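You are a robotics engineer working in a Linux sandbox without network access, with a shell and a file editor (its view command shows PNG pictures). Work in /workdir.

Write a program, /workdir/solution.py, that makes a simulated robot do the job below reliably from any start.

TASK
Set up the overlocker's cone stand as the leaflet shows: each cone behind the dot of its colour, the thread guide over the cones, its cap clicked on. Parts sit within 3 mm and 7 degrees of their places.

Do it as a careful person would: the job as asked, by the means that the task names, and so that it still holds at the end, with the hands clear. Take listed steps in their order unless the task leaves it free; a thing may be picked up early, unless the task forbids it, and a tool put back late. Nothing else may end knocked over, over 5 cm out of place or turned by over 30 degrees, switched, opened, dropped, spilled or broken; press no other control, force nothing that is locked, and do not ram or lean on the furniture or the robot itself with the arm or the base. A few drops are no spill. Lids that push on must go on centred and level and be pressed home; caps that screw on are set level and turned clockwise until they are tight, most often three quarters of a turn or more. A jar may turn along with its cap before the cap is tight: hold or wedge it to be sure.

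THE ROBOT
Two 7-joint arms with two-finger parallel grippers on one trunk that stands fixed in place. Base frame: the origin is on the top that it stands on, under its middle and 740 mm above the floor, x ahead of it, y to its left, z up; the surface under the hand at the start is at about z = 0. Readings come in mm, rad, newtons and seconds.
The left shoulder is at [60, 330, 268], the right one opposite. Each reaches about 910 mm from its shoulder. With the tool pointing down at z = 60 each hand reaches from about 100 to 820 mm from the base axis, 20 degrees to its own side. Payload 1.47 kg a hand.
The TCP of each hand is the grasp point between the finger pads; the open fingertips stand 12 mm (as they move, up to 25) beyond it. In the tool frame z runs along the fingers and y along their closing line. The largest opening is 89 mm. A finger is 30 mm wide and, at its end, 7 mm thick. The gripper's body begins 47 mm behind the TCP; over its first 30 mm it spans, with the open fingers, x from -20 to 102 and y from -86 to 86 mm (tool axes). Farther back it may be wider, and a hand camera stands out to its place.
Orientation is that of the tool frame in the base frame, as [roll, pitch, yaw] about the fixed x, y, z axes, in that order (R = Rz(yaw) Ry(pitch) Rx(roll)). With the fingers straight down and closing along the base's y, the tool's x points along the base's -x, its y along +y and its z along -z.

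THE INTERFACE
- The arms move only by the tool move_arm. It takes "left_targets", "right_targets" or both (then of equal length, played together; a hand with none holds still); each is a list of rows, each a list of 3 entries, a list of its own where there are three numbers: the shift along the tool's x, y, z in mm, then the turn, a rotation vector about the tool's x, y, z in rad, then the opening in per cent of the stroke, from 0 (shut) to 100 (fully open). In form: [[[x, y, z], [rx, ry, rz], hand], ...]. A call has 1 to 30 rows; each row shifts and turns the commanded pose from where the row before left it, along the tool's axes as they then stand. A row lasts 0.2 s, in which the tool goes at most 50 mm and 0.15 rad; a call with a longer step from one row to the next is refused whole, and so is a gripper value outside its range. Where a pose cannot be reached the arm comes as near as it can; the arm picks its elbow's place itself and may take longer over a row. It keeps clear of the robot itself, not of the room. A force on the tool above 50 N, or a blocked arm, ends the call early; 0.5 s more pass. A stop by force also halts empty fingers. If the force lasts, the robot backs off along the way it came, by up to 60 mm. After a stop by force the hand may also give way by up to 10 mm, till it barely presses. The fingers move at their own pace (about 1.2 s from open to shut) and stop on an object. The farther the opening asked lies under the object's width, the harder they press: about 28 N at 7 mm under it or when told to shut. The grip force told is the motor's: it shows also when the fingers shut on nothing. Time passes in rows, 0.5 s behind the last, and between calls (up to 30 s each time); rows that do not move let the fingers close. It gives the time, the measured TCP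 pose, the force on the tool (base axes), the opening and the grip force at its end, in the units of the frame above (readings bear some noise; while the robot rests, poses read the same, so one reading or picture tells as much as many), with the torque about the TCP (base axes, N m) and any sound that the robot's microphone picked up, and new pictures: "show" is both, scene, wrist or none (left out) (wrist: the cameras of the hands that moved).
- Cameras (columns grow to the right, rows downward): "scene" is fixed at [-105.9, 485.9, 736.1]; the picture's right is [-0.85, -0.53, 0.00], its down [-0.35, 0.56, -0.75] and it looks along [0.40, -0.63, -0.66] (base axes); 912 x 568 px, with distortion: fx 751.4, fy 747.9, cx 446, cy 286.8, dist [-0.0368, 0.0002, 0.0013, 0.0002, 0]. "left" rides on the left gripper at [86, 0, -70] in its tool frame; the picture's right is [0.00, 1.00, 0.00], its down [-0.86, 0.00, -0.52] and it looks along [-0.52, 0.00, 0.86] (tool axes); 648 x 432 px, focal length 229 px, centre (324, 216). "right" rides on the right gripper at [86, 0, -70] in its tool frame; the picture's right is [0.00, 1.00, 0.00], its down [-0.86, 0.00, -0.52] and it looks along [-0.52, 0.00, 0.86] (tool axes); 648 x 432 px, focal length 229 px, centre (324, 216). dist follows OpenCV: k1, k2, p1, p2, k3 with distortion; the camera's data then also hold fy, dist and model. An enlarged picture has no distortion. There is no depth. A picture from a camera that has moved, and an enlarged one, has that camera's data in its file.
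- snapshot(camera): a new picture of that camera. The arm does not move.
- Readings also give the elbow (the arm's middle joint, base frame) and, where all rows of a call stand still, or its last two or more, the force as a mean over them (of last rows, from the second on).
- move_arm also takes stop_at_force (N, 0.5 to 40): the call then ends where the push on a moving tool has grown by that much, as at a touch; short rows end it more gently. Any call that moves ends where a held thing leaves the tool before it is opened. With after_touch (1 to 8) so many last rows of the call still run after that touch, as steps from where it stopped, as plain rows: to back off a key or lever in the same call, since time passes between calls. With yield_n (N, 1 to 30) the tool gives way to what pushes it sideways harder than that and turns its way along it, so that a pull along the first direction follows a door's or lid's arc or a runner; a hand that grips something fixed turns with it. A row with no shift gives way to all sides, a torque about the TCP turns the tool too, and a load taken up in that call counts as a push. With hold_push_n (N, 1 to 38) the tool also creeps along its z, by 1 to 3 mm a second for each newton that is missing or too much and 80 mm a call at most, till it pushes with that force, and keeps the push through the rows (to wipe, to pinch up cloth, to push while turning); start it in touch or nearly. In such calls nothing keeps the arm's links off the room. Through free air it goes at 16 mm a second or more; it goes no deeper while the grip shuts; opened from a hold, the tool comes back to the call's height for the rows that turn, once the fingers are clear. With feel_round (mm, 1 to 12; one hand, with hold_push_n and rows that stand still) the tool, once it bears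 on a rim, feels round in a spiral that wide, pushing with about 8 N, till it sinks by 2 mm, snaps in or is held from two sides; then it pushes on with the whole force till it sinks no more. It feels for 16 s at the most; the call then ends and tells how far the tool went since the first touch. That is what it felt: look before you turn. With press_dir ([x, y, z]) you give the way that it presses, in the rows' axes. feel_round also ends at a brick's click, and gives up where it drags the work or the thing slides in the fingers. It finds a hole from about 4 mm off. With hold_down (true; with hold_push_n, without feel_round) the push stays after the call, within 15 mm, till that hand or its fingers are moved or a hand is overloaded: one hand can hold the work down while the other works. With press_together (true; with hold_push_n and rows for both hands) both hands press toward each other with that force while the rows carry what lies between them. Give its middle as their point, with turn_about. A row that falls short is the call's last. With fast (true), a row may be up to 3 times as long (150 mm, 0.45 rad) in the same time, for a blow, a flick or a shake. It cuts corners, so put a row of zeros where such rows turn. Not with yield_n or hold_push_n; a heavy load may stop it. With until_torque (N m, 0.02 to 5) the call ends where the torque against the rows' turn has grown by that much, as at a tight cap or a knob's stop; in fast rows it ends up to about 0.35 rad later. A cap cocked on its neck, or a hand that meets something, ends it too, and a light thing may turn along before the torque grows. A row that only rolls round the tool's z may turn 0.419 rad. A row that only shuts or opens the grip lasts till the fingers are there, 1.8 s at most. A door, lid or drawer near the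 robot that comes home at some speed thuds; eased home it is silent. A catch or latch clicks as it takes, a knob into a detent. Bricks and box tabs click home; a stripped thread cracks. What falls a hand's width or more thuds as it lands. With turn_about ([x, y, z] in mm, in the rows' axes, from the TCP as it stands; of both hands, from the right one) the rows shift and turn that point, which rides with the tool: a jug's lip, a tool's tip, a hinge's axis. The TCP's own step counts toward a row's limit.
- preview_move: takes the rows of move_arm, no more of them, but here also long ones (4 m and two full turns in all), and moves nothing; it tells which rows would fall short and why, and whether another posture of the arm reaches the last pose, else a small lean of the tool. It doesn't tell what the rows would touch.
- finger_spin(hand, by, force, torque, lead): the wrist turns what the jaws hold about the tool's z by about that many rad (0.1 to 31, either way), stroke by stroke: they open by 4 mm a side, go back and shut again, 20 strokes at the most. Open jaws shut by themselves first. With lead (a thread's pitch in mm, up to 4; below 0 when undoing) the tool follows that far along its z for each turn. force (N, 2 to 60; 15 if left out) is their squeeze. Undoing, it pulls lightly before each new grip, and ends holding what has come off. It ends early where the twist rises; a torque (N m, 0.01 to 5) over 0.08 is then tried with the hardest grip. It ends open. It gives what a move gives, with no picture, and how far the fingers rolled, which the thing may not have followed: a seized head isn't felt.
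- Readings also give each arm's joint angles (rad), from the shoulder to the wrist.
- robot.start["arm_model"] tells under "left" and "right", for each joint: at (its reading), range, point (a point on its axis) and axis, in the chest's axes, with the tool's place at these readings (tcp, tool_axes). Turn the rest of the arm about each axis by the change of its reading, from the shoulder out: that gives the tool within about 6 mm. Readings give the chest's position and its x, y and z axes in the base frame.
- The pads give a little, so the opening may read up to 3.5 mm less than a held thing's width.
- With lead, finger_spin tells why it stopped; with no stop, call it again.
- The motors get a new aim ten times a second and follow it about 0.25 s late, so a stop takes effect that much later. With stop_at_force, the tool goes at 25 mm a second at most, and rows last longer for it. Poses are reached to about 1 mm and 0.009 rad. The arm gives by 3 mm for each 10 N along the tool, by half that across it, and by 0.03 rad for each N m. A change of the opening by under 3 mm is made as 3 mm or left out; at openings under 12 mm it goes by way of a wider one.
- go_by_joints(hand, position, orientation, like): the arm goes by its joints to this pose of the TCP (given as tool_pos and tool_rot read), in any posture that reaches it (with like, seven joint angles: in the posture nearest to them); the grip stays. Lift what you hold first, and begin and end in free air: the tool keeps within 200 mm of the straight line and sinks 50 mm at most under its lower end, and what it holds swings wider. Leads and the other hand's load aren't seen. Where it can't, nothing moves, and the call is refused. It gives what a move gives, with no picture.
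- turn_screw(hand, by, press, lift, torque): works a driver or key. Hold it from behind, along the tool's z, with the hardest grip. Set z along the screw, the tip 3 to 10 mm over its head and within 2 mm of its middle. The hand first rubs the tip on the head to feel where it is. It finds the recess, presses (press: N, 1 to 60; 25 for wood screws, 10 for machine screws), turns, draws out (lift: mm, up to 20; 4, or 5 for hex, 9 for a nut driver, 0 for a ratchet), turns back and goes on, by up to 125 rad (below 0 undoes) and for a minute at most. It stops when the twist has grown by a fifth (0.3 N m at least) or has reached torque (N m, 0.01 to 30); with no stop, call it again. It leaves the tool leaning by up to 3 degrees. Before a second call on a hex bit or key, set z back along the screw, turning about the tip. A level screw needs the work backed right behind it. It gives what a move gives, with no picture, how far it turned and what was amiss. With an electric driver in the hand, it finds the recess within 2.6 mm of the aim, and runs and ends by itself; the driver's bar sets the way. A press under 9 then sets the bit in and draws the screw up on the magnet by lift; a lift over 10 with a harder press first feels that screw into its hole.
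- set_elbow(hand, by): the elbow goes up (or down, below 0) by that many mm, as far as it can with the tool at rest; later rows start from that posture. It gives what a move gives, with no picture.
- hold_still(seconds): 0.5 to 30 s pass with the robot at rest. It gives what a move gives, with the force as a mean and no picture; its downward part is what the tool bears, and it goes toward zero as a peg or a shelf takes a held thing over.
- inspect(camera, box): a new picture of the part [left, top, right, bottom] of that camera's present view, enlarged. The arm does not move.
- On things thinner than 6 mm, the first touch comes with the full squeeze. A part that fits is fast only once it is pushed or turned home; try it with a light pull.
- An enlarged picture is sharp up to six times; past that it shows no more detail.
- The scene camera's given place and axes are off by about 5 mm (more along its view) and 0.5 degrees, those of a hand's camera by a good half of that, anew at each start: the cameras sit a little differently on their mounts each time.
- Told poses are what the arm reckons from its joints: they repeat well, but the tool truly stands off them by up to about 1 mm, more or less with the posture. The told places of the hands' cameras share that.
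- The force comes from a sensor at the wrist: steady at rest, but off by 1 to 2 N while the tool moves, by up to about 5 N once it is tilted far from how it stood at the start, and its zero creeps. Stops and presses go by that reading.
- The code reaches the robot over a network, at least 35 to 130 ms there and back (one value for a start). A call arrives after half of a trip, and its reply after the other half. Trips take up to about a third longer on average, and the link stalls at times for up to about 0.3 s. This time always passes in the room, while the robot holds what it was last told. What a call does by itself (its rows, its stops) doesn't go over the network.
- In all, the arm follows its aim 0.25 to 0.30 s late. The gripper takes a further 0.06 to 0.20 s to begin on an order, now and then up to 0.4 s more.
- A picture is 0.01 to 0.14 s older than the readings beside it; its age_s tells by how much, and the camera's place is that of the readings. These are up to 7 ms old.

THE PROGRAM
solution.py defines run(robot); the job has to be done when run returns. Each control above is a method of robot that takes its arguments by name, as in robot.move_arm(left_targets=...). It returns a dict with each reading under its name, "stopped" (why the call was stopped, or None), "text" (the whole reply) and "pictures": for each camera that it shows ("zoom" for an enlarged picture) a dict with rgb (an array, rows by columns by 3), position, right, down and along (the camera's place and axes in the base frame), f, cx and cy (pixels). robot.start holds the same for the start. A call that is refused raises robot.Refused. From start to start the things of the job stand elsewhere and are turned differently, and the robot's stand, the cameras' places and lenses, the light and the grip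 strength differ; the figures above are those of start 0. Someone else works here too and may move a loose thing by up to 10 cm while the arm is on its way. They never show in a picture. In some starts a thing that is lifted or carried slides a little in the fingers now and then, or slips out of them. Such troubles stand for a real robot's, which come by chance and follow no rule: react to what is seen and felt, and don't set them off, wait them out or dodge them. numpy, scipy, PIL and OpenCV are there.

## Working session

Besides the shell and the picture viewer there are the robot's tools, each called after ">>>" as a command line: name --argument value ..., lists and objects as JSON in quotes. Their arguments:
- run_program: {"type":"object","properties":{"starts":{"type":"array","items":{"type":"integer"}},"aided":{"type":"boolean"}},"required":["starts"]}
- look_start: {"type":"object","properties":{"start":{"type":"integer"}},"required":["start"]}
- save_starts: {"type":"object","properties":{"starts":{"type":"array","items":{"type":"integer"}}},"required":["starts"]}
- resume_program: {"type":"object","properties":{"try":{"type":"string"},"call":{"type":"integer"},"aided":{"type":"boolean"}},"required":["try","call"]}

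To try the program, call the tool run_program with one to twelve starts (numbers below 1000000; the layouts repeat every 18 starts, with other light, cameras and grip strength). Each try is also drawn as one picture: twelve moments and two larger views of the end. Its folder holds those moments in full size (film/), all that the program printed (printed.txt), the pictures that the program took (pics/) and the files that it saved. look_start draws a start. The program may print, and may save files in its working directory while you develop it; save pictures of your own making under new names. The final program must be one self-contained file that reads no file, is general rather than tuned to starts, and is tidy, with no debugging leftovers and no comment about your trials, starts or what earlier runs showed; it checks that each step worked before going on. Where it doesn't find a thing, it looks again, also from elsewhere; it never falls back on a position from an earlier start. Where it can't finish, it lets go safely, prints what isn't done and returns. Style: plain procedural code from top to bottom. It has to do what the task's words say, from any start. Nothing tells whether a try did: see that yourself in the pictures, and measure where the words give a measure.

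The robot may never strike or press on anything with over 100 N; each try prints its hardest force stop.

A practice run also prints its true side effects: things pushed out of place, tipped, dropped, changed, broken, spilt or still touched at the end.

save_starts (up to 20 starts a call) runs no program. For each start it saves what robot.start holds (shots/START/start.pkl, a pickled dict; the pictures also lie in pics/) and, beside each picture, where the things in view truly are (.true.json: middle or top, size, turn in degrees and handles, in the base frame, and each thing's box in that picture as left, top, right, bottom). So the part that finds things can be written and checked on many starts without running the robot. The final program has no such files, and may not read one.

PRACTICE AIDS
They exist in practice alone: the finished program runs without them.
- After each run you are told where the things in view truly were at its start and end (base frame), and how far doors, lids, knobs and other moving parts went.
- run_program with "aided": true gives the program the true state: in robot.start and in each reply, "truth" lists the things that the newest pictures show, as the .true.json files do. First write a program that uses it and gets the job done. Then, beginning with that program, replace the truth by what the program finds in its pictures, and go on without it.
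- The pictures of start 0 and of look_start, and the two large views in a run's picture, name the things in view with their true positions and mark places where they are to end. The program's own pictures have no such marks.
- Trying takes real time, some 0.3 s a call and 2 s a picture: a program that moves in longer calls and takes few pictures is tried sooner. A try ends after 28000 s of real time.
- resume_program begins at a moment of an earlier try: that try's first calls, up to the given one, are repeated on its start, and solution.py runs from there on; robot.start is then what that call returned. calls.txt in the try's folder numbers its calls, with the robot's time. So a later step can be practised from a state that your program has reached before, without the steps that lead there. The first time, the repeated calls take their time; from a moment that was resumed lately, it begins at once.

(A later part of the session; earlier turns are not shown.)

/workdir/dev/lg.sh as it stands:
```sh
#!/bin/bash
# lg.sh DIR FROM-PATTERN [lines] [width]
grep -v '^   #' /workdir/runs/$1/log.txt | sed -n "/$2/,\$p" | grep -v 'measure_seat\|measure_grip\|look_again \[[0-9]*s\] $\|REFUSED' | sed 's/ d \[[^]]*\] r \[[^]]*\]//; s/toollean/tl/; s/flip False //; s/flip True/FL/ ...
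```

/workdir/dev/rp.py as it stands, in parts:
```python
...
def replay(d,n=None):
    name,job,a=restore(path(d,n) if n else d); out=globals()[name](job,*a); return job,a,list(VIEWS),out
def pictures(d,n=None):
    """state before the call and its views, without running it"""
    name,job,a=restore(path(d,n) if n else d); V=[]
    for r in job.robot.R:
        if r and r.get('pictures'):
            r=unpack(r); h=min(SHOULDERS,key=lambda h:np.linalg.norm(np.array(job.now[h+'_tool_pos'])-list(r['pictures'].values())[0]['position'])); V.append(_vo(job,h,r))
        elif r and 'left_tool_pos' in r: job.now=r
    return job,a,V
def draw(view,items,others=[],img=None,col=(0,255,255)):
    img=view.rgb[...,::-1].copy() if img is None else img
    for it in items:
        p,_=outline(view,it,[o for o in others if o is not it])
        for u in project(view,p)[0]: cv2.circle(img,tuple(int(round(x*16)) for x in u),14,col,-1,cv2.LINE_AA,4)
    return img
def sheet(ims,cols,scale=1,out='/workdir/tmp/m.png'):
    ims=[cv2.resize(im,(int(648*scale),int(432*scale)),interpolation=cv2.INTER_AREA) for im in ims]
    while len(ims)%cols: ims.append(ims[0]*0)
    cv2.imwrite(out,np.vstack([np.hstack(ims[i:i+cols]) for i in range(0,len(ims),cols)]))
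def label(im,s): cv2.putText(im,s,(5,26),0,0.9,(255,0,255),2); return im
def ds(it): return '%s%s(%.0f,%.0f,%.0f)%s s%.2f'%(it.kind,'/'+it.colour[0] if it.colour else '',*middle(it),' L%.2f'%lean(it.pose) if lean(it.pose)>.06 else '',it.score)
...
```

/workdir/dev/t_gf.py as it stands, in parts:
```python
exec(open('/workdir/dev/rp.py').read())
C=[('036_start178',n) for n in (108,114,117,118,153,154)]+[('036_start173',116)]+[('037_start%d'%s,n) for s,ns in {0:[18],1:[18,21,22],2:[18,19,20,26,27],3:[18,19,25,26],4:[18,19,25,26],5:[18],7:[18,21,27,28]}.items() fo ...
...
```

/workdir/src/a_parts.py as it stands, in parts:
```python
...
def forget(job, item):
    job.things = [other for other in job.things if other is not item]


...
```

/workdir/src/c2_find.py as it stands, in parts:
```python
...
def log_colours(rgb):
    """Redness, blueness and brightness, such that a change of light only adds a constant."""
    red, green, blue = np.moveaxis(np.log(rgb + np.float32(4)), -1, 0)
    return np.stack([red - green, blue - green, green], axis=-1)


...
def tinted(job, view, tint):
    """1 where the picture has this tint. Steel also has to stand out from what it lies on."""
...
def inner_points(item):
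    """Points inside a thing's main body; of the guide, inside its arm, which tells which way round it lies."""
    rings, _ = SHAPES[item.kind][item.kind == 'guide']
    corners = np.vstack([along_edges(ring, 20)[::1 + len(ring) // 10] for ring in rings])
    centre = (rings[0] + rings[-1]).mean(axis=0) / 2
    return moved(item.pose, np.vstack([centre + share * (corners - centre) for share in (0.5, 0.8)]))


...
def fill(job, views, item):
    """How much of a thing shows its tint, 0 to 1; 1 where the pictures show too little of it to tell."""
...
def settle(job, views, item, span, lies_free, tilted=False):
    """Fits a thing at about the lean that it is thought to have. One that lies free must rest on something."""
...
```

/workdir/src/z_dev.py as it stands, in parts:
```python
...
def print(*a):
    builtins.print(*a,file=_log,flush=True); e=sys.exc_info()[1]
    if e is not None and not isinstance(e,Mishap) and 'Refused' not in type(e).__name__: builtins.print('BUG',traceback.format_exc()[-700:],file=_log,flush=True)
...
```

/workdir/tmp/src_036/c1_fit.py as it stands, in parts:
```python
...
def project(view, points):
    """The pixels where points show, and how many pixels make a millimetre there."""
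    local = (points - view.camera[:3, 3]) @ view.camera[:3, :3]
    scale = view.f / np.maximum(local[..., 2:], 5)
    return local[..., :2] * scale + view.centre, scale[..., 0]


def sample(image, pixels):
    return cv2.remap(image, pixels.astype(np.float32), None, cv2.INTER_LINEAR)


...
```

View /workdir/tmp/m.png

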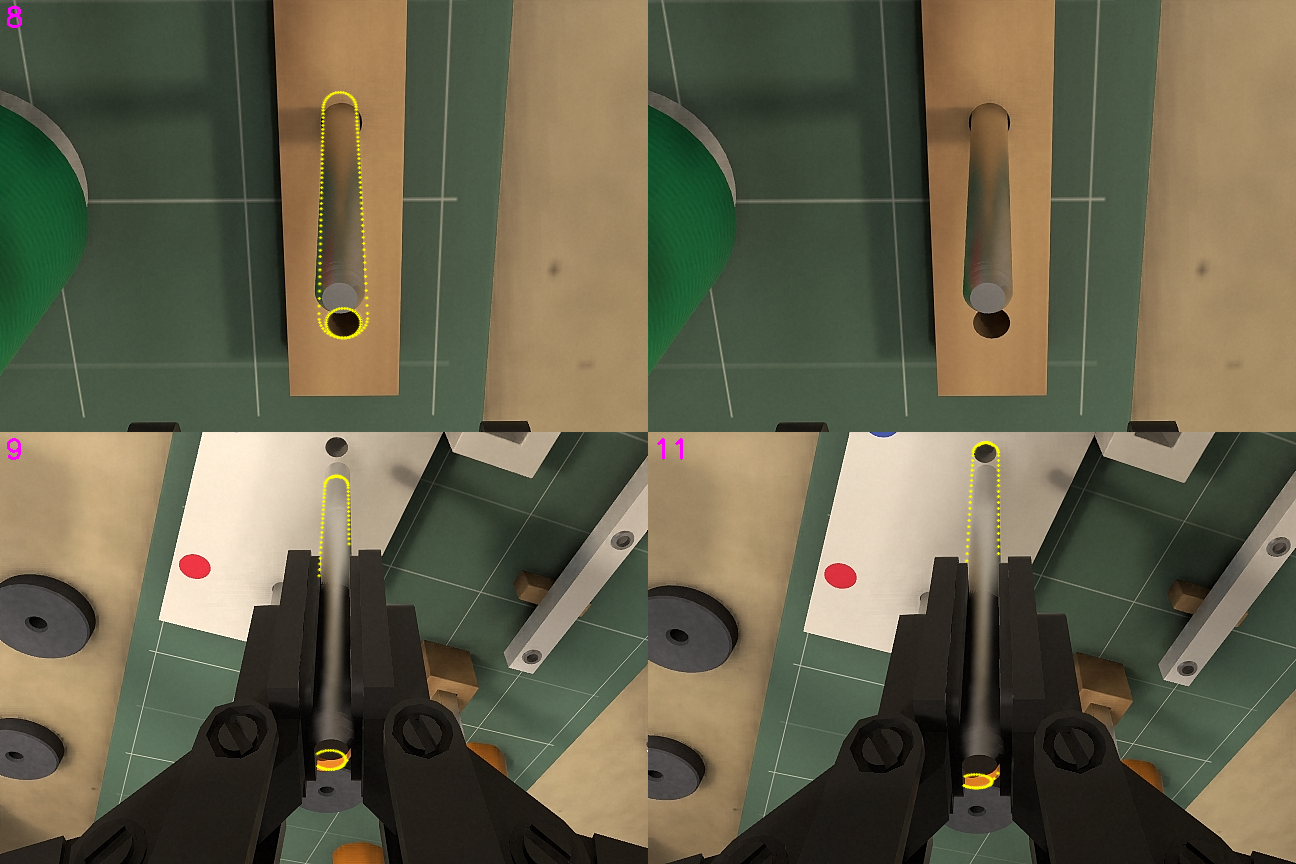

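```bash
cd /workdir; cat src/c2_find.py
```

```text
# ---------------------------------------------------------------- finding things by their colour

CELL = 3.0                                  # the table is searched in squares of this size

# The lowest and the highest redness, blueness and brightness of each tint, against white.
TINTS = {
    'white': ((-0.13, -0.07, -0.65), (0.07, 0.18, 9)),
    'steel': ((-0.14, -0.07, -1.6), (0.2, 0.25, 9)),
    'dark': ((-0.14, -0.11, -9), (0.14, 0.3, -0.55)),
    'olive': ((-0.45, -0.26, -9), (-0.15, 0, -0.1)),
    'table': ((0.01, -0.35, -9), (0.2, -0.06, 9)),
    'wood': ((0.12, -0.55, -9), (0.33, -0.18, 9)),
    'orange': ((0.27, -9, -9), (0.8, -0.3, 9)),
    'red': ((0.85, -0.3, -9), (9, 9, 9)),
    'blue': ((-0.7, 0.45, -9), (0.2, 9, 9)),
    'green': ((-9, -9, -9), (-0.6, 0, 9)),
    'yellow': ((0, -9, -9), (0.31, -0.8, 9)),
}
TINT_OF = {'mat': 'olive', 'plate': 'white', 'rack': 'wood', 'low block': 'wood', 'tall block': 'wood',
           'pin': 'steel', 'felt': 'dark', 'holder': 'orange', 'thick mast': 'steel',
           'thin mast': 'steel', 'guide': 'white', 'cap': 'dark'}

# By how much a thing may be tipped over when it is at rest.
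RESTS = {'pin': [0, 1.571], 'felt': [0, 1.571], 'holder': [0, 1.692, np.pi], 'cone': [0, 1.669],
         'thick mast': [0, 1.556], 'thin mast': [0, 1.524], 'cap': [0, 1.571, np.pi]}
TOPS = {'pin': 100, 'thick mast': 165, 'thin mast': 89}         # the height of the face that shows upright steel


def log_colours(rgb):
    """Redness, blueness and brightness, such that a change of light only adds a constant."""
    red, green, blue = np.moveaxis(np.log(rgb + np.float32(4)), -1, 0)
    return np.stack([red - green, blue - green, green], axis=-1)


def balance(job, hand, views):
    """Learns what white looks like in one camera: as the lightest patches that are not burnt out."""
    pixels = np.vstack([view.rgb[:len(view.rgb) // 2].reshape(-1, 3) for view in views])
    pixels = pixels[pixels.max(axis=1) < 250]
    lightness = pixels.min(axis=1)
    job.whites[hand] = np.median(log_colours(pixels[lightness >= np.percentile(lightness, 97)]), axis=0)
    for view in views:
        view.tints = {}


def has_tint(job, view, colours, tint):
    return cv2.inRange(colours - job.whites[view.hand], *np.array(TINTS[tint], float)) > 0


def stands_out(job, view, colours):
    """Where a picture differs from the coloured mat or table round it, or is darker than the white plate."""
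    size = 1 + 2 * int(view.f / 12)
    background = log_colours(cv2.medianBlur(view.rgb, size))
    differs = np.linalg.norm((colours - background) * [1, 1, 0.8], axis=2) > 0.1
    differs = np.uint8(differs & ~has_tint(job, view, background, 'steel'))
    darker = np.uint8(cv2.morphologyEx(colours[..., 2], cv2.MORPH_BLACKHAT, np.ones((size, size))) > 0.3)
    off_plate = np.ones_like(darker)
    blot(differs, project(view, moved(job.plate.pose, np.vstack(block(89, 307, 0, PLATE, -7))))[0])
    blot(off_plate, project(view, moved(job.plate.pose, oblong(83, 301, PLATE, -7)))[0])
    return np.where(off_plate, differs, cv2.morphologyEx(darker, cv2.MORPH_CLOSE, np.ones((size // 9, size // 9)))) > 0


def tinted(job, view, tint):
    """1 where the picture has this tint. Steel also has to stand out from what it lies on."""
    if tint not in view.tints:
        colours = log_colours(cv2.GaussianBlur(view.rgb, (0, 0), 0.7))
        mask = has_tint(job, view, colours, tint)
        if tint == 'white':                     # burnt-out and very dim pixels have no hue to go by
            mask |= view.rgb.min(axis=2) > 225
        elif tint == 'dark':
            mask |= colours[..., 2] < job.whites[view.hand][2] - 2.1
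        elif tint == 'steel':
            mask &= stands_out(job, view, colours)
        view.tints[tint] = np.packbits(mask)
    return np.unpackbits(view.tints[tint], count=view.clear.size).reshape(view.clear.shape).astype(np.float32)


def ground(job, points, margin=0.0):
    """The height of the table, or of the mat or the plate, under these points or within a margin of them."""
    heights = np.zeros(points.shape[:-1])
    for item in job.built:
        if item.kind in ('mat', 'plate'):
            (low, high), _ = SHAPES[item.kind][0]
            level = moved(inverse(item.pose), points)[..., :2]
            inside = ((level > low[2, :2] - margin) & (level < low[0, :2] + margin)).all(axis=-1)
            heights[inside] = np.maximum(heights[inside], item.pose[2, 3] + high[0, 2])
    return heights


def ground_grid(job, low, high):
    """Points all over the ground between two corners."""
    x, y = np.meshgrid(np.arange(low[0], high[0], CELL), np.arange(low[1], high[1], CELL))
    grid = np.dstack([x, y, np.zeros_like(x)])
    grid[..., 2] = ground(job, grid)
    return grid


def bare(view, known):
    """1 where a picture shows neither the hand nor one of the known things; the mat and the plate are ground."""
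    clear = view.clear.copy()
    for item in known:
        for rings, _ in SHAPES[item.kind][item.kind in ('mat', 'plate'):]:
            blot(clear, project(view, moved(item.pose, np.vstack(rings)))[0])
    return cv2.erode(clear, np.ones((2 + int(view.f / 80),) * 2))


def votes(job, views, grid, tint, heights, known=()):
    """For each point of the grid, the share of the pictures that show the tint at all these heights over it."""
    total, weight = np.zeros((2, *grid.shape[:2]), np.float32)
    for view in views:
        clear = bare(view, known)
        spots = [project(view, grid + [0, 0, height]) for height in heights]
        seen = np.min([sample(clear, pixels) for pixels, _ in spots], axis=0) * spots[0][1] ** 2
        total += seen * np.min([sample(tinted(job, view, tint), pixels) for pixels, _ in spots], axis=0)
        weight += seen
    return total / (weight + 0.02)


def room_at(job, point):
    """How far a point is inside the part of the table where loose things can be."""
    return min(cv2.pointPolygonTest(job.table, point[:2], True), point[0] + 25, job.wall - 110 - point[0],
               np.linalg.norm(list(FEET.values()) - point[:2], axis=1).min() - 60,
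               np.min(np.linalg.norm(job.clutter[:, :2] - point[:2], axis=1) - 0.3 * job.clutter[:, 2], initial=999) - 3)


def resting(kind, tip):
    """The pose of a thing that rests tipped over by this angle, with its main body over the origin."""
    pose = turn(y=tip) @ shift(*-MIDDLES[kind])
    return shift(z=-moved(pose, CORNERS[kind])[:, 2].min()) @ pose


def is_round(kind, pose):
    """Whether a thing in this pose looks the same however it is turned about the vertical."""
    return len(SHAPES[kind][0][0][0]) > 4 and bool(abs(pose[2, 2]) > 0.8)


def hunches(job, views, grid, kind, tint, tip, count):
    """The poses in which a thing's footprint best covers patches of its tint on the table."""
    rest = resting(kind, tip)
    bodies = [moved(rest, np.vstack(rings)) for rings, _ in SHAPES[kind]]
    size, height = np.linalg.norm(np.vstack(bodies)[:, :2], axis=1).max(), bodies[0][:, 2].max()
    heights = [0.2 * height, 0.85 * height] if height > 30 else [0.8 * height]
    if kind in TOPS and not tip:
        heights = [TOPS[kind]]
    shares = votes(job, views, grid, tint, heights, job.things + job.built + COLUMNS)
    half = int(size / CELL) + 5
    yaws = [0] if is_round(kind, rest) else np.arange(0, np.pi, min(0.26, 8 / size))
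    flips = [0] if is_round(kind, rest) or kind in (*TOPS, 'felt') else [0, np.pi]
    if kind in COMES_IN.values():
        yaws = [heading(job.plate.pose)]        # the wooden stands lie square with the plate
    best, best_yaw = np.zeros((2, *shares.shape), np.float32)
    for yaw in yaws:
        free = np.ones((2 * half + 1, 2 * half + 1), np.float32)
        for body in bodies:
            blot(free, moved(turn(z=yaw), body)[:, :2] / CELL + half)
        footprint, margin = 1 - free, free - cv2.erode(free, np.ones((7, 7)))
        kernel = footprint / footprint.sum() - margin / margin.sum()
        score = cv2.filter2D(shares, -1, kernel, borderType=cv2.BORDER_CONSTANT)
        best_yaw[score > best], best = yaw, np.maximum(best, score)
    peaks = np.argwhere((best == cv2.dilate(best, np.ones((11, 11)))) & (best > 0.12))
    peaks = [tuple(peak) for peak in peaks if room_at(job, grid[tuple(peak)]) > 0]
    return [shift(*grid[peak]) @ turn(z=best_yaw[peak] + flip) @ rest
            for peak in sorted(peaks, key=lambda peak: -best[peak])[:count] for flip in flips]


def homes(job, kind):
    """Where a kind of part stands in its wooden stand."""
    spots = [shift(0, y) for y in RACK] if kind == 'pin' else [shift(z=REST * (kind == 'guide'))]
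    return [item.pose @ spot for item in job.built if item.kind == COMES_IN.get(kind) for spot in spots]


def is_at_home(job, item):
    facing = 0.99 if item.kind == 'guide' else -2
    return lean(item.pose) < 0.5 and any(apart(home, item.pose) < 6 and home[:3, 0] @ item.pose[:3, 0] > facing
                                         for home in homes(job, item.kind))


def is_doubtful(job, item):
    return item.score < DOUBTFUL - 0.1 * is_at_home(job, item)


def beside(job, item):
    """Everything that is known but this thing, and but the mat, which hides nothing."""
    return [other for other in job.things + job.built + COLUMNS if other is not item and other.kind != 'mat']


def inner_points(item):
    """Points inside a thing's main body; of the guide, inside its arm, which tells which way round it lies."""
    rings, _ = SHAPES[item.kind][item.kind == 'guide']
    corners = np.vstack([along_edges(ring, 20)[::1 + len(ring) // 10] for ring in rings])
    centre = (rings[0] + rings[-1]).mean(axis=0) / 2
    return moved(item.pose, np.vstack([centre + share * (corners - centre) for share in (0.5, 0.8)]))


def best_views(job, views, item):
    """The few pictures that show a good part of a thing largest."""
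    points = inner_points(item)
    shares = np.array([in_sight(view, points, beside(job, item)).mean() for view in views])
    merits = shares * (shares > 0.3) * [project(view, middle(item))[1] for view in views]
    return [views[index] for index in np.argsort(merits)[::-1][:4] if merits[index] > 0.3 * merits.max()]


def fill(job, views, item):
    """How much of a thing shows its tint, 0 to 1; 1 where the pictures show too little of it to tell."""
    points, count, shown = inner_points(item), 0, []
    for view in views:
        seen = in_sight(view, points, beside(job, item))
        count += seen.sum()
        if item.kind == 'cone':                 # its tube is of another colour
            seen &= ~is_behind(view.camera[:3, 3], points, item.pose, BODIES['cone'][1])
        shown += list(sample(tinted(job, view, item.colour or TINT_OF[item.kind]), project(view, points)[0][None])[0, seen])
    return np.mean(shown) if shown and count > 0.6 * len(points) else 1.0


def land(job, item):
    """Moves a thing up or down till it rests on what is under it. Returns by how much."""
    points = moved(item.pose, SKINS[item.kind])
    lift = -points[:, 2].min()
    for other in job.things + job.built:
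        corners = moved(other.pose, CORNERS[other.kind])
        if (corners.min(axis=0) < points.max(axis=0))[:2].all() and (corners.max(axis=0) > points.min(axis=0))[:2].all():
            for planes in BODIES[other.kind]:
                x, y, z = other.pose[:3, :3] @ planes[:, :3].T
                outside = moved(inverse(other.pose), points) @ planes[:, :3].T + planes[:, 3] + 3 * np.hypot(x, y)
                upward = z > -0.01
                ways_out = -outside / np.where(upward, np.maximum(z, 0.01), z)
                top, bottom = ways_out[:, upward].min(axis=1), ways_out[:, ~upward].max(axis=1)
                lift = top[(top > bottom) & (bottom < 15)].max(initial=lift)
    item.pose = shift(z=lift) @ item.pose
    return abs(lift)


def settle(job, views, item, span, lies_free, tilted=False):
    """Fits a thing at about the lean that it is thought to have. One that lies free must rest on something."""
    spin, others = 0.1 * (not is_round(item.kind, item.pose)), beside(job, item)
    if item.kind == 'guide' and lies_free and not tilted:
        lay(job, item)
    slack = (3, 3, 4, 0.15, 0.15, spin) if tilted else (3, 3, 0.4, 0.008, 0.008, spin)
    item.score = fit(views, item, others, shift(*middle(item)), slack, (span, span, 0))
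    lift = land(job, item) if lies_free else 0
    if 1 < lift < 30:
        slack = (3, 3, 0.4, 0.01 + 0.03 * tilted, 0.01 + 0.03 * tilted, spin)
        item.score = fit(views, item, others, shift(*middle(item)), slack, (2 + lift, 2 + lift, 0))
        lift = land(job, item)
    item.score *= lift < 3.5


def lay(job, item):
    """Tips a fallen pin, mast or guide about its middle till it rests as low as it can."""
    axes = item.pose[:3, :2].T * [[0.4], [1]] if item.kind == 'guide' else [unit(np.cross(item.pose[:3, 2], [0, 0, 1]))]
    for step, axis in product((0.09, 0.02), axes):
        trials = [thing(item.kind, change_in(shift(*middle(item)), (0, 0, 0, *axis * step * count)) @ item.pose)
                  for count in range(-4, 5)]
        for trial in trials:
            land(job, trial)
        item.pose = min(trials, key=lambda trial: moved(trial.pose, SKINS[item.kind])[:, 2].mean()).pose


def fit_rod(job, views, rod):
    """Fits a fallen pin or mast by its tint, as its edges are faint; they only tell its two ends apart.

    Its score is how much more of it shows as steel than of the ground round it.
    """
    length, half = HANDLING[rod.kind].height, HANDLING[rod.kind].girth / 2
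    ahead, aside = np.reshape(np.meshgrid(np.linspace(-0.15, 1.15, 27), [-half - 7, -half - 3, -3, 0, 3, half + 3, half + 7]), (2, -1))
    inside = (np.abs(ahead - 0.5) < 0.49) & (np.abs(aside) < half)
    known = [item for item in beside(job, rod) if TINT_OF.get(item.kind) != 'wood']
    masks = [(view, np.dstack([np.ones_like(view.clear), tinted(job, view, 'steel')]) * bare(view, known)[..., None])
             for view in views]
    for step in (4, 2.5, 1):
        lay(job, rod)
        across = unit(np.cross(rod.pose[:3, 2], [0, 0, 1]))
        points = rod.pose[:3, 3] + np.outer(ahead * length, rod.pose[:3, 2]) + np.outer(aside, across)
        frame = shift(*middle(rod)) @ turn(z=np.arctan2(across[1], across[0]))
        motions = np.array([change_in(frame, step * np.array([0.6 * x, 1.5 * y, 0, 0, 0, 0.015 * yaw]))
                            for x in range(-4, 5) for y in range(-6, 7) for yaw in range(-4, 5)])
        tried = points @ motions[:, :3, :3].transpose(0, 2, 1) + motions[:, None, :3, 3]
        seen, shown = np.moveaxis(sum(sample(mask, project(view, tried)[0]) for view, mask in masks), 2, 0)
        shares = shown / np.maximum(seen, 1)
        scores = (shares[:, inside].sum(axis=1) / np.maximum(np.minimum(seen, 1)[:, inside].sum(axis=1), 0.8 * inside.sum())
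                  - shares[:, ~inside].mean(axis=1))
        rod.pose = motions[scores.argmax()] @ rod.pose
    lay(job, rod)
    rod.score = scores.max()
    if rod.kind != 'pin' and rod.score > 0.3:
        ends = [thing(rod.kind, pose) for pose in (rod.pose, end_for_end(rod))]
        for end in ends:
            settle(job, views, end, 5, True)
        rod.pose = max(ends, key=lambda end: end.score).pose


def unsettle(job, views, item, guess):
    """Tries whether a thing leans on something instead, from several tilts; it takes a clearly better fit."""
    centre, to_beat = middle(thing(item.kind, guess)), item.score + 0.03
    sight = views[0].camera[:3, 3] - centre
    gentle = disc(0.15 if item.kind in COMES_IN else 0.35, 0)[::8]
    steep = disc(0.75, 0)[::5] if item.kind == 'felt' else []
    for tilt in [(0, 0, 0), *gentle, *steep]:
        trial = thing(item.kind, shift(*centre) @ turn(*tilt) @ shift(*-centre) @ guess)
        if np.linalg.norm(tilt) > 0.5:
            trial.pose = shift(*sight / sight[2] * 15) @ trial.pose
        settle(job, views, trial, 10, True, True)
        if 0.36 < trial.score < 0.65:
            settle(job, views, trial, 4, True, True)
        if trial.score > to_beat:
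            item.pose, item.score, to_beat = trial.pose, trial.score, trial.score
        if trial.score > 0.6:
            break


def rethink(job, views, item):
    """Tries all the ways in which a stubby thing can rest where it is, and takes the one that fits best."""
    spot, to_beat = shift(*middle(item)[:2]), item.score + 0.04
    for rest in (resting(item.kind, tip) for tip in RESTS[item.kind]):
        for yaw in [0] if is_round(item.kind, rest) else np.arange(16) * np.pi / 8:
            trial = thing(item.kind, spot @ turn(z=yaw) @ rest)
            land(job, trial)
            settle(job, views, trial, 10, True)
            if trial.score > to_beat:
                item.pose, item.score, to_beat = trial.pose, trial.score, trial.score


def rim_strength(view, rims):
    """How clearly a picture has an edge at each point of these like circles, one to a column."""
    pixels, scale = project(view, rims)
    along = unit(np.roll(pixels[:, 0], 1, axis=0) - np.roll(pixels[:, 0], -1, axis=0))
    return edge_strength(view, 0.3 * scale.mean(), pixels, along[:, ::-1] * [1, -1])


def is_reversed(view, cap, before):
    """Whether a cap is fitted end for end: by the hole in its foot if an end shows, or else by how it was before."""
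    facing = unit(view.camera[:3, 3] - middle(cap)) @ cap.pose[:3, 2]
    if abs(facing) < 0.45:
        return cap.pose[:3, 2] @ before[:3, 2] < 0
    rims = np.stack([disc(size, HANDLING['cap'].height * (facing > 0)) for size in np.arange(4, 6.6, 0.5)], axis=1)
    has_hole = rim_strength(view, moved(cap.pose, rims)).max(axis=1).mean() > 0.49
    return has_hole == (facing > 0)


def is_rod(item):
    """Whether a thing is a pin or a mast that has fallen over."""
    return item.kind in TOPS and lean(item.pose) > 0.9


def credit(job, views, item):
    """How far a fit is to be believed, 0 to 1, by the tint inside it. Upright steel mirrors the ground, and is rare."""
    if item.kind in TOPS:
        return 1.0 if is_rod(item) or is_at_home(job, item) or item.pose[2, 3] > 40 else 0.85
    return np.sqrt(fill(job, views, item))


def overlap(item, other):
    least = 25 if item.kind == other.kind else 0 if other.kind == 'pin' and lean(other.pose) < 0.1 else 10
    return np.linalg.norm(middle(item) - middle(other)) < least


def find(job, views, grid, kind, colour=None, wanted=1, places=()):
    """Up to `wanted` things of one kind that the pictures show and that are not known yet.

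    They are looked for at the given places, and, until enough are found for sure, all over the grid.
    """
    known = [item for item in job.things + job.built if (item.kind in HANDLING) == (kind in HANDLING)]
    found = []
    for anywhere in (False, True):
        poses = places if not anywhere else [
            pose for tip in RESTS.get(kind, [0])
            for pose in hunches(job, views, grid, kind, colour or TINT_OF[kind], tip, wanted + (7 if kind in TOPS and tip else 3))]
        trials = [thing(kind, pose, colour) for pose in poses]
        shown = [(item, near, item.pose) for item in trials if (near := best_views(job, views, item))]
        lie_free = anywhere and kind in HANDLING
        for item, near, _ in shown:
            if is_rod(item):
                fit_rod(job, near, item)
            else:
                settle(job, near, item, 12, lie_free)
        for item, near, guess in shown:
            may_lean = lie_free and kind not in TOPS and (kind != 'felt' or lean(guess) < 0.9)
            if may_lean and not any(other.score > 0.52 and overlap(item, other) for other in trials):
                unsettle(job, near, item, guess)
        for item, near, _ in shown:
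            item.score *= 0.7 ** sum(overlap(item, other) and item.pose[:3, 2] @ other.pose[:3, 2] > 0.85
                                     for other in job.refuted)
            item.score *= 1 if room_at(job, middle(item)) > (45 if is_rod(item) else 5) else 0.5
            item.score *= credit(job, near, item)
        for item in sorted(trials, key=lambda item: -item.score):
            if item.score > (0.3 if kind in HANDLING else 0.12) and not any(overlap(item, other) for other in known + found):
                found.append(item)
        if sum(not is_doubtful(job, item) for item in found) >= wanted:
            break
    return sorted(found, key=lambda item: is_doubtful(job, item))[:wanted]
```

```bash
cd /workdir; grep -v 'REFUSED' runs/038_start173/log.txt | sed -n '/v054/,/v056/p' | cut -c1-190 | head -20; grep -v 'REFUSED' runs/038_start173/log.txt | sed -n '/v020/,/v022/p' | cut -c1-150 | tail -32 | head -30; grep -c . runs/038_start173/log.txt
```

```text
  v054 survey [4s] +pin(396,312,26) L1.86 s0.42 TRUE (55, 451, 4)/90
 take pin(396,312,26) L1.86 s0.42 right cost 64 flip False put toollean 0.77 pitch -0.55 
   #649 804s l J [179.8 763.7 330.5] F [0.6 0.5 0.8] w 88.4 0.0  [-1.2 -0.1 -0.1  1.9 -0.   1.4 -1.6]  
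   #650 807s r J [ 641.7 -388.5  279.5] F [0.2 0.  0.2] w 88.8 0.0  [-0.   0.2  0.   1.8 -0.4  1.   0.6]  
   #651 810s r J [392.1 307.1 229.6] F [ 3.1 -2.2  0.7] w 89.2 0.5  [ 1.   0.5  0.   1.7  0.8  0.4 -1.6]  
  v055 look_again [1s] +pin(472,416,11) L1.68 s0.57
   #654 813s r m [399.3 311.  222.9] F [ 1.5  0.3 -0.4] w 88.4 0.0   stopped in row 5 (right hand): the force on the tool passed its limit at 64 N (the reading {'stops so far': '1, the harde
pin 4: the hand met something on its way
   #655 819s r m [401.6 311.  226.4] F [5.7 2.4 0.3] w 73.2 27.3    {'stops so far': '1, the hardest at 64 N'}
   #657 820s r m [402.5 310.4 230.5] F [ 6.2  1.8 -1.9] w 72.8 28.1    {'stops so far': '1, the hardest at 64 N'}
   #658 823s r m [402.  309.5 231.2] F [0.5 0.2 0.7] w 88.8 0.0    {'stops so far': '1, the hardest at 64 N'}
   #659 824s r J [304.1 126.9 260.5] F [0.1 0.  0.5] w 88.8 0.0  [ 1.1  0.1  0.   1.8 -0.   1.2 -1.6]  {'stops so far': '1, the hardest at 64 N'}
   #663 827s r J [304.4 126.6 260.2] F [ 0.1 -0.1  0.4] w 88.8 0.0  [ 1.1  0.1 -0.   1.8  0.   1.2 -0. ]  {'stops so far': '1, the hardest at 64 N'}
   #667 830s r J [304.  126.8 260. ] F [0.  0.  0.5] w 88.8 0.1  [ 1.   0.1  0.   1.8 -0.   1.2  1.6]  {'stops so far': '1, the hardest at 64 N'}
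  v056 look_around [40s] -cone/r(323,346,60) s0.57 -cone/b(413,464,60) s0.59 -cone/g(323,446,60) s0.56 -cone/y(433,345,60) s0.46 +cone/r(256,324,52) L1.87 s0.36 TRUE (55, 451, 4)/90
   #305 399s l m [258.9  64.3 111. ] F [0.8 0.2 0.9] w 8.0 28.2 [5]  stopped in row 4 (left hand): touch; the c 
   #306 400s l m [258.6  63.9 110.9] F [1.3 1.6 7.9] w 8.0 28.2 [9, 2]   
   #307 401s l m [258.3  63.4 121.9] F [ 0.7  0.4 -0.1] w 8.0 27.6    
   #308 402s l m [259.6  60.9 112.6] F [ 0.2  0.4 -0.2] w 8.0 27.8    
   #309 403s l m [260.1  60.9 111.3] F [0.8 0.5 1.1] w 8.0 27.8 [5]  stopped in row 4 (left hand): touch; the c 
   #310 405s l m [259.9  60.4 111.1] F [1.  1.9 8.3] w 8.0 27.5 [9, 2]   
   #311 406s l m [259.4  60.5 121.8] F [0.6 0.4 0. ] w 8.0 28.3    
   #312 406s l m [258.4  59.8 113.1] F [0.7 0.  0. ] w 8.0 28.1    
   #313 408s l m [258.6  59.8 111.5] F [0.2 0.2 0.7] w 8.0 27.6 [5]  stopped in row 5 (left hand): touch; the c 
   #314 410s l m [258.6  59.3 111.2] F [ 0.3  1.7 10.9] w 8.0 28.1 [9, 2]   
   #315 410s l m [257.6  60.2 121.9] F [0.4 0.9 0.1] w 8.0 27.9    
   #316 411s l m [260.2  63.7 113. ] F [ 0.5  0.1 -0.1] w 8.0 27.8    
   #317 412s l m [260.5  63.8 110.9] F [0.8 0.5 0.7] w 8.0 27.7 [5]  stopped in row 3 (left hand): touch; the c 
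   #318 414s l m [260.3  63.5 110.8] F [1.6 1.6 8.1] w 8.0 28.1 [9, 2]   
   #319 415s l m [259.5  63.3 121.8] F [ 0.3  0.1 -0.4] w 8.0 28.0    
   #320 416s l m [259.5  63.5 154.7] F [ 0.7  0.4 -0.6] w 8.0 27.6    
pin 2: it does not go into its seat
   #322 417s l m [258.8  63.5 281.2] F [ 0.3  0.3 -0.4] w 8.0 28.6    
   #324 419s l J [259.1  63.6 280.8] F [0.4 0.4 0.1] w 8.0 28.3  [ 0.1  0.   0.9  1.9  3.1 -1.3 -1.4]  
   #327 421s l m [319.5 205.6 280.6] F [ 0.1  0.2 -0.1] w 8.0 28.2    
   #330 424s l m [303.2 338.7 280.3] F [ 0.5  0.5 -0.2] w 8.0 28.4    
   #333 426s l m [232.4 427.6 279.8] F [ 0.6  0.2 -0.1] w 8.0 28.5    
   #336 427s l m [232.8 427.7 280.2] F [0.3 0.5 0.2] w 8.0 27.8    
   #337 429s l m [233.  427.5 134.6] F [0.4 0.2 0. ] w 8.0 27.5    
  v021 measure_grip [0s] d [ 1.2  0.3 -2.4] r [-0.1  0.1  0. ] s0.36 ERR [-0.9 -4.   2.6] tilt 1/9
   #339 430s l m [232.8 429.2 122.4] F [0.6 0.3 0. ] w 8.0 28.0    
   #340 431s l m [232.  429.1 112.9] F [0.3 0.  1.1] w 8.0 28.0 [3]  stopped in row 5 (left hand): touch; the c 
   #341 433s l m [232.  429.1 112.8] F [0.4 0.2 0.3] w 29.6 0.0    
   #343 435s l m [232.8 429.1 229.9] F [0.5 0.3 0.1] w 29.6 0.1    
 take pin(232,426,59) s0.45 left cost 14 flip True put toollean 0.01 pitch -0.00 
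1474
```

```bash
cd /workdir; dev/lg.sh 038_start0 '== guide' 40 170; echo; dev/lg.sh 038_start13 '== guide' 20 170; echo;  dev/lg.sh 038_start3 '== guide' 16 170
```

```text
== guide 0 real 1394 cpu 81
 take guide(337,-199,27) s0.53 right cost 15 put tl 0.01 pitch 0.00 
 v119 loose [0s] guide(338,-199,27) s0.81 True
INJECTED DROP ('guide', 0) way [ 384.2 -195.5 352.5]
guide 1: it slipped out of the fingers
 v120 look_around [15s] +guide(394,-202,27) s0.66
 take guide(394,-202,27) s0.66 right cost 22 FL put tl 0.05 pitch -0.00 
 v122 loose [1s] guide(391,-202,27) s0.79 True
INJECTED DROP ('guide', 0) way [ 434.1 -201.5 352.2]
guide 1: it slipped out of the fingers
 v123 look_around [18s] +guide(407,-193,26) s0.48
 take guide(407,-193,26) s0.48 right cost 73 stop [ 332.8 -426.8 9. ] L0.0 tl 0.01 pitch -0.00 
 v125 loose [3s] guide(406,-166,24) L3.04 s0.00 False
guide 1: it is not where it was seen
 v126 look_around [10s] +guide(408,-197,22) L0.06 s0.37
 take guide(408,-197,22) L0.06 s0.37 right cost 89 stop [ 332.8 -426.8 9. ] L0.0 tl 0.06 pitch -0.00 
 v128 loose [2s] guide(408,-197,27) L0.08 s0.67 True
 take guide(383,-427,14) s0.45 right cost 6 put tl 0.00 pitch -0.00 
 v131 loose [1s] guide(382,-425,15) s0.00 False
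guide 1: it is not where it was seen
 v132 look_around [12s] +guide(382,-425,15) s0.53
 take guide(382,-425,15) s0.53 right cost 7 put tl 0.01 pitch 0.00 
 v134 loose [3s] guide(382,-425,14) s0.00 False
guide 1: it is not where it was seen
 v135 look_around [7s] +guide(382,-425,15) s0.37
 take guide(382,-425,15) s0.37 right cost 34 FL put tl 0.01 pitch 0.00 
 v137 loose [4s] guide(364,-486,35) L0.08 s0.31 False
guide 1: it is not where it was seen
 v138 look_around [7s] 
 v139 survey [7s] 
 v140 survey [13s] 
 v141 survey [15s] +guide(382,-425,14) s0.60
 take guide(382,-425,14) s0.60 right cost 52 put tl 0.00 pitch -0.00 
 v143 loose [1s] guide(382,-425,15) s0.00 False
guide 1: it is not where it was seen
 v144 look_around [9s] +guide(382,-425,15) s0.53
 take guide(382,-425,15) s0.53 right cost 47 put tl 0.01 pitch 0.00 
 v146 loose [4s] guide(379,-343,16) L3.12 s0.53 True
 take guide(379,-343,16) L3.12 s0.53 right cost 142 stop [351.4 130. 23. ] L3.1 tl 0.02 pitch -3.14 
 v147 look_again [3s] -guide(379,-343,16) L3.12 s0.53 +guide(383,-425,14) s0.49

== guide 0 real 1175 cpu 72
 take guide(388,-201,26) s0.64 right cost 14 put tl 0.01 pitch 0.00 
 v114 loose [0s] guide(389,-200,26) s0.78 True
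INJECTED DROP ('guide', 0) way [ 450.6 -212.2 351.3]
guide 1: it slipped out of the fingers
 v115 look_around [17s] +guide(464,-199,29) L0.40 s0.56
 take guide(464,-199,29) L0.40 s0.56 right cost 81 stop [283.4 28.3 8.8] L0.0 tl 0.40 pitch -0.00 
 v117 loose [1s] guide(464,-199,24) L0.32 s0.68 True
 take guide(333,28,14) s0.45 right cost 5 put tl 0.00 pitch 0.00 
 v120 loose [0s] guide(334,28,14) s0.75 True
INJECTED DROP ('guide', 0) way [275.6 57.3 351.7]
guide 1: it slipped out of the fingers
 v121 look_around [15s] +guide(315,38,14) s0.71
 take guide(315,38,14) s0.71 right cost 20 put tl 0.01 pitch 0.00 
 v123 loose [0s] guide(314,38,14) s0.75 True
 take guide(314,38,14) s0.75 right cost 72 stop [283.5 60.8 8.8] L0.0 tl 0.00 pitch -0.00 
 v125 loose [0s] guide(315,39,14) s0.65 True
 take guide(334,61,14) s0.45 right cost 4 put tl 0.00 pitch 0.00 
 v128 loose [0s] guide(333,61,14) s0.76 True
 v131 sits [0s] guide(252,-199,243) L0.10 s0.73 True

== guide 0 real 1106 cpu 65
 take guide(386,-200,26) s0.66 right cost 13 put tl 0.01 pitch 0.00 
 v108 loose [0s] guide(387,-200,26) s0.82 True
INJECTED DROP ('guide', 0) way [ 458.7 -208.9 351.8]
guide 1: it slipped out of the fingers
 v109 look_around [18s] 
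 v110 survey [23s] +guide(427,-204,30) L0.24 s0.37
 take guide(427,-204,30) L0.24 s0.37 right cost 96 stop [ 448.8 -460.1 8.8] L0.0 tl 0.24 pitch -0.00 
 v112 loose [1s] guide(428,-202,29) L0.17 s0.67 True
 take guide(399,-460,14) s0.45 right cost 3 put tl 0.00 pitch 0.00 
 v115 loose [0s] guide(399,-459,14) s0.73 True
INJECTED DROP ('guide', 0) way [ 443.3 -441.2 351.4]
guide 1: it slipped out of the fingers
 v116 look_around [12s] +guide(414,-456,14) s0.70
 take guide(414,-456,14) s0.70 right cost 3 put tl 0.00 pitch 0.00 
 v118 loose [0s] guide(414,-457,14) s0.74 True
```

```bash
cd /workdir; export OMP_NUM_THREADS=1 OPENBLAS_NUM_THREADS=1; cat > tmp/a.py <<'E'
exec(open('dev/rp.py').read())
ims=[]
d='038_start0'
for n in (125,131,146):
    job,a,V=pictures(d,n); it=a[1]; forget(job,it); settle(job,V[:2],it,15,True); print(n,ds(it),fill(job,V[:2],it),[fill(job,[v],it) for v in V[:2]], len(V))
    im=draw(V[0],[it])
    for u in project(V[0],inner_points(it))[0]: cv2.circle(im,tuple(map(int,u)),3,(0,0,255),-1)
    ims.append(label(im,str(n))); ims.append(cv2.cvtColor((tinted(job,V[0],'white')*255).astype(np.uint8),cv2.COLOR_GRAY2BGR))
    u=project(V[0],inner_points(it))[0]; print((sample(log_colours(V[0].rgb),u[None])[0]-job.whites[a[0]]).mean(axis=0)*100)
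    job,a,V,out=replay(d,n); print(ds(a[1]),out)
sheet(ims[::2]+ims[1::2],3,.75)
E
python3 tmp/a.py
```

```text
125 guide(408,-194,25) L0.28 s0.47 0.041666668 [np.float32(0.041666668), np.float32(0.041666668)] 5
[  8.6 -17.6 -98.6]
guide(406,-166,24) L3.04 s0.00 False
131 guide(382,-425,15) s0.74 0.0 [np.float32(0.0), np.float32(0.0)] 6
[  2.9  -5.8 -84.4]
guide(382,-425,15) s0.00 False
146 guide(382,-425,14) s0.78 0.004638672 [np.float32(0.0), np.float32(0.009277344)] 4
[  1.8  -4.7 -80.9]
guide(379,-343,16) L3.12 s0.53 True
```

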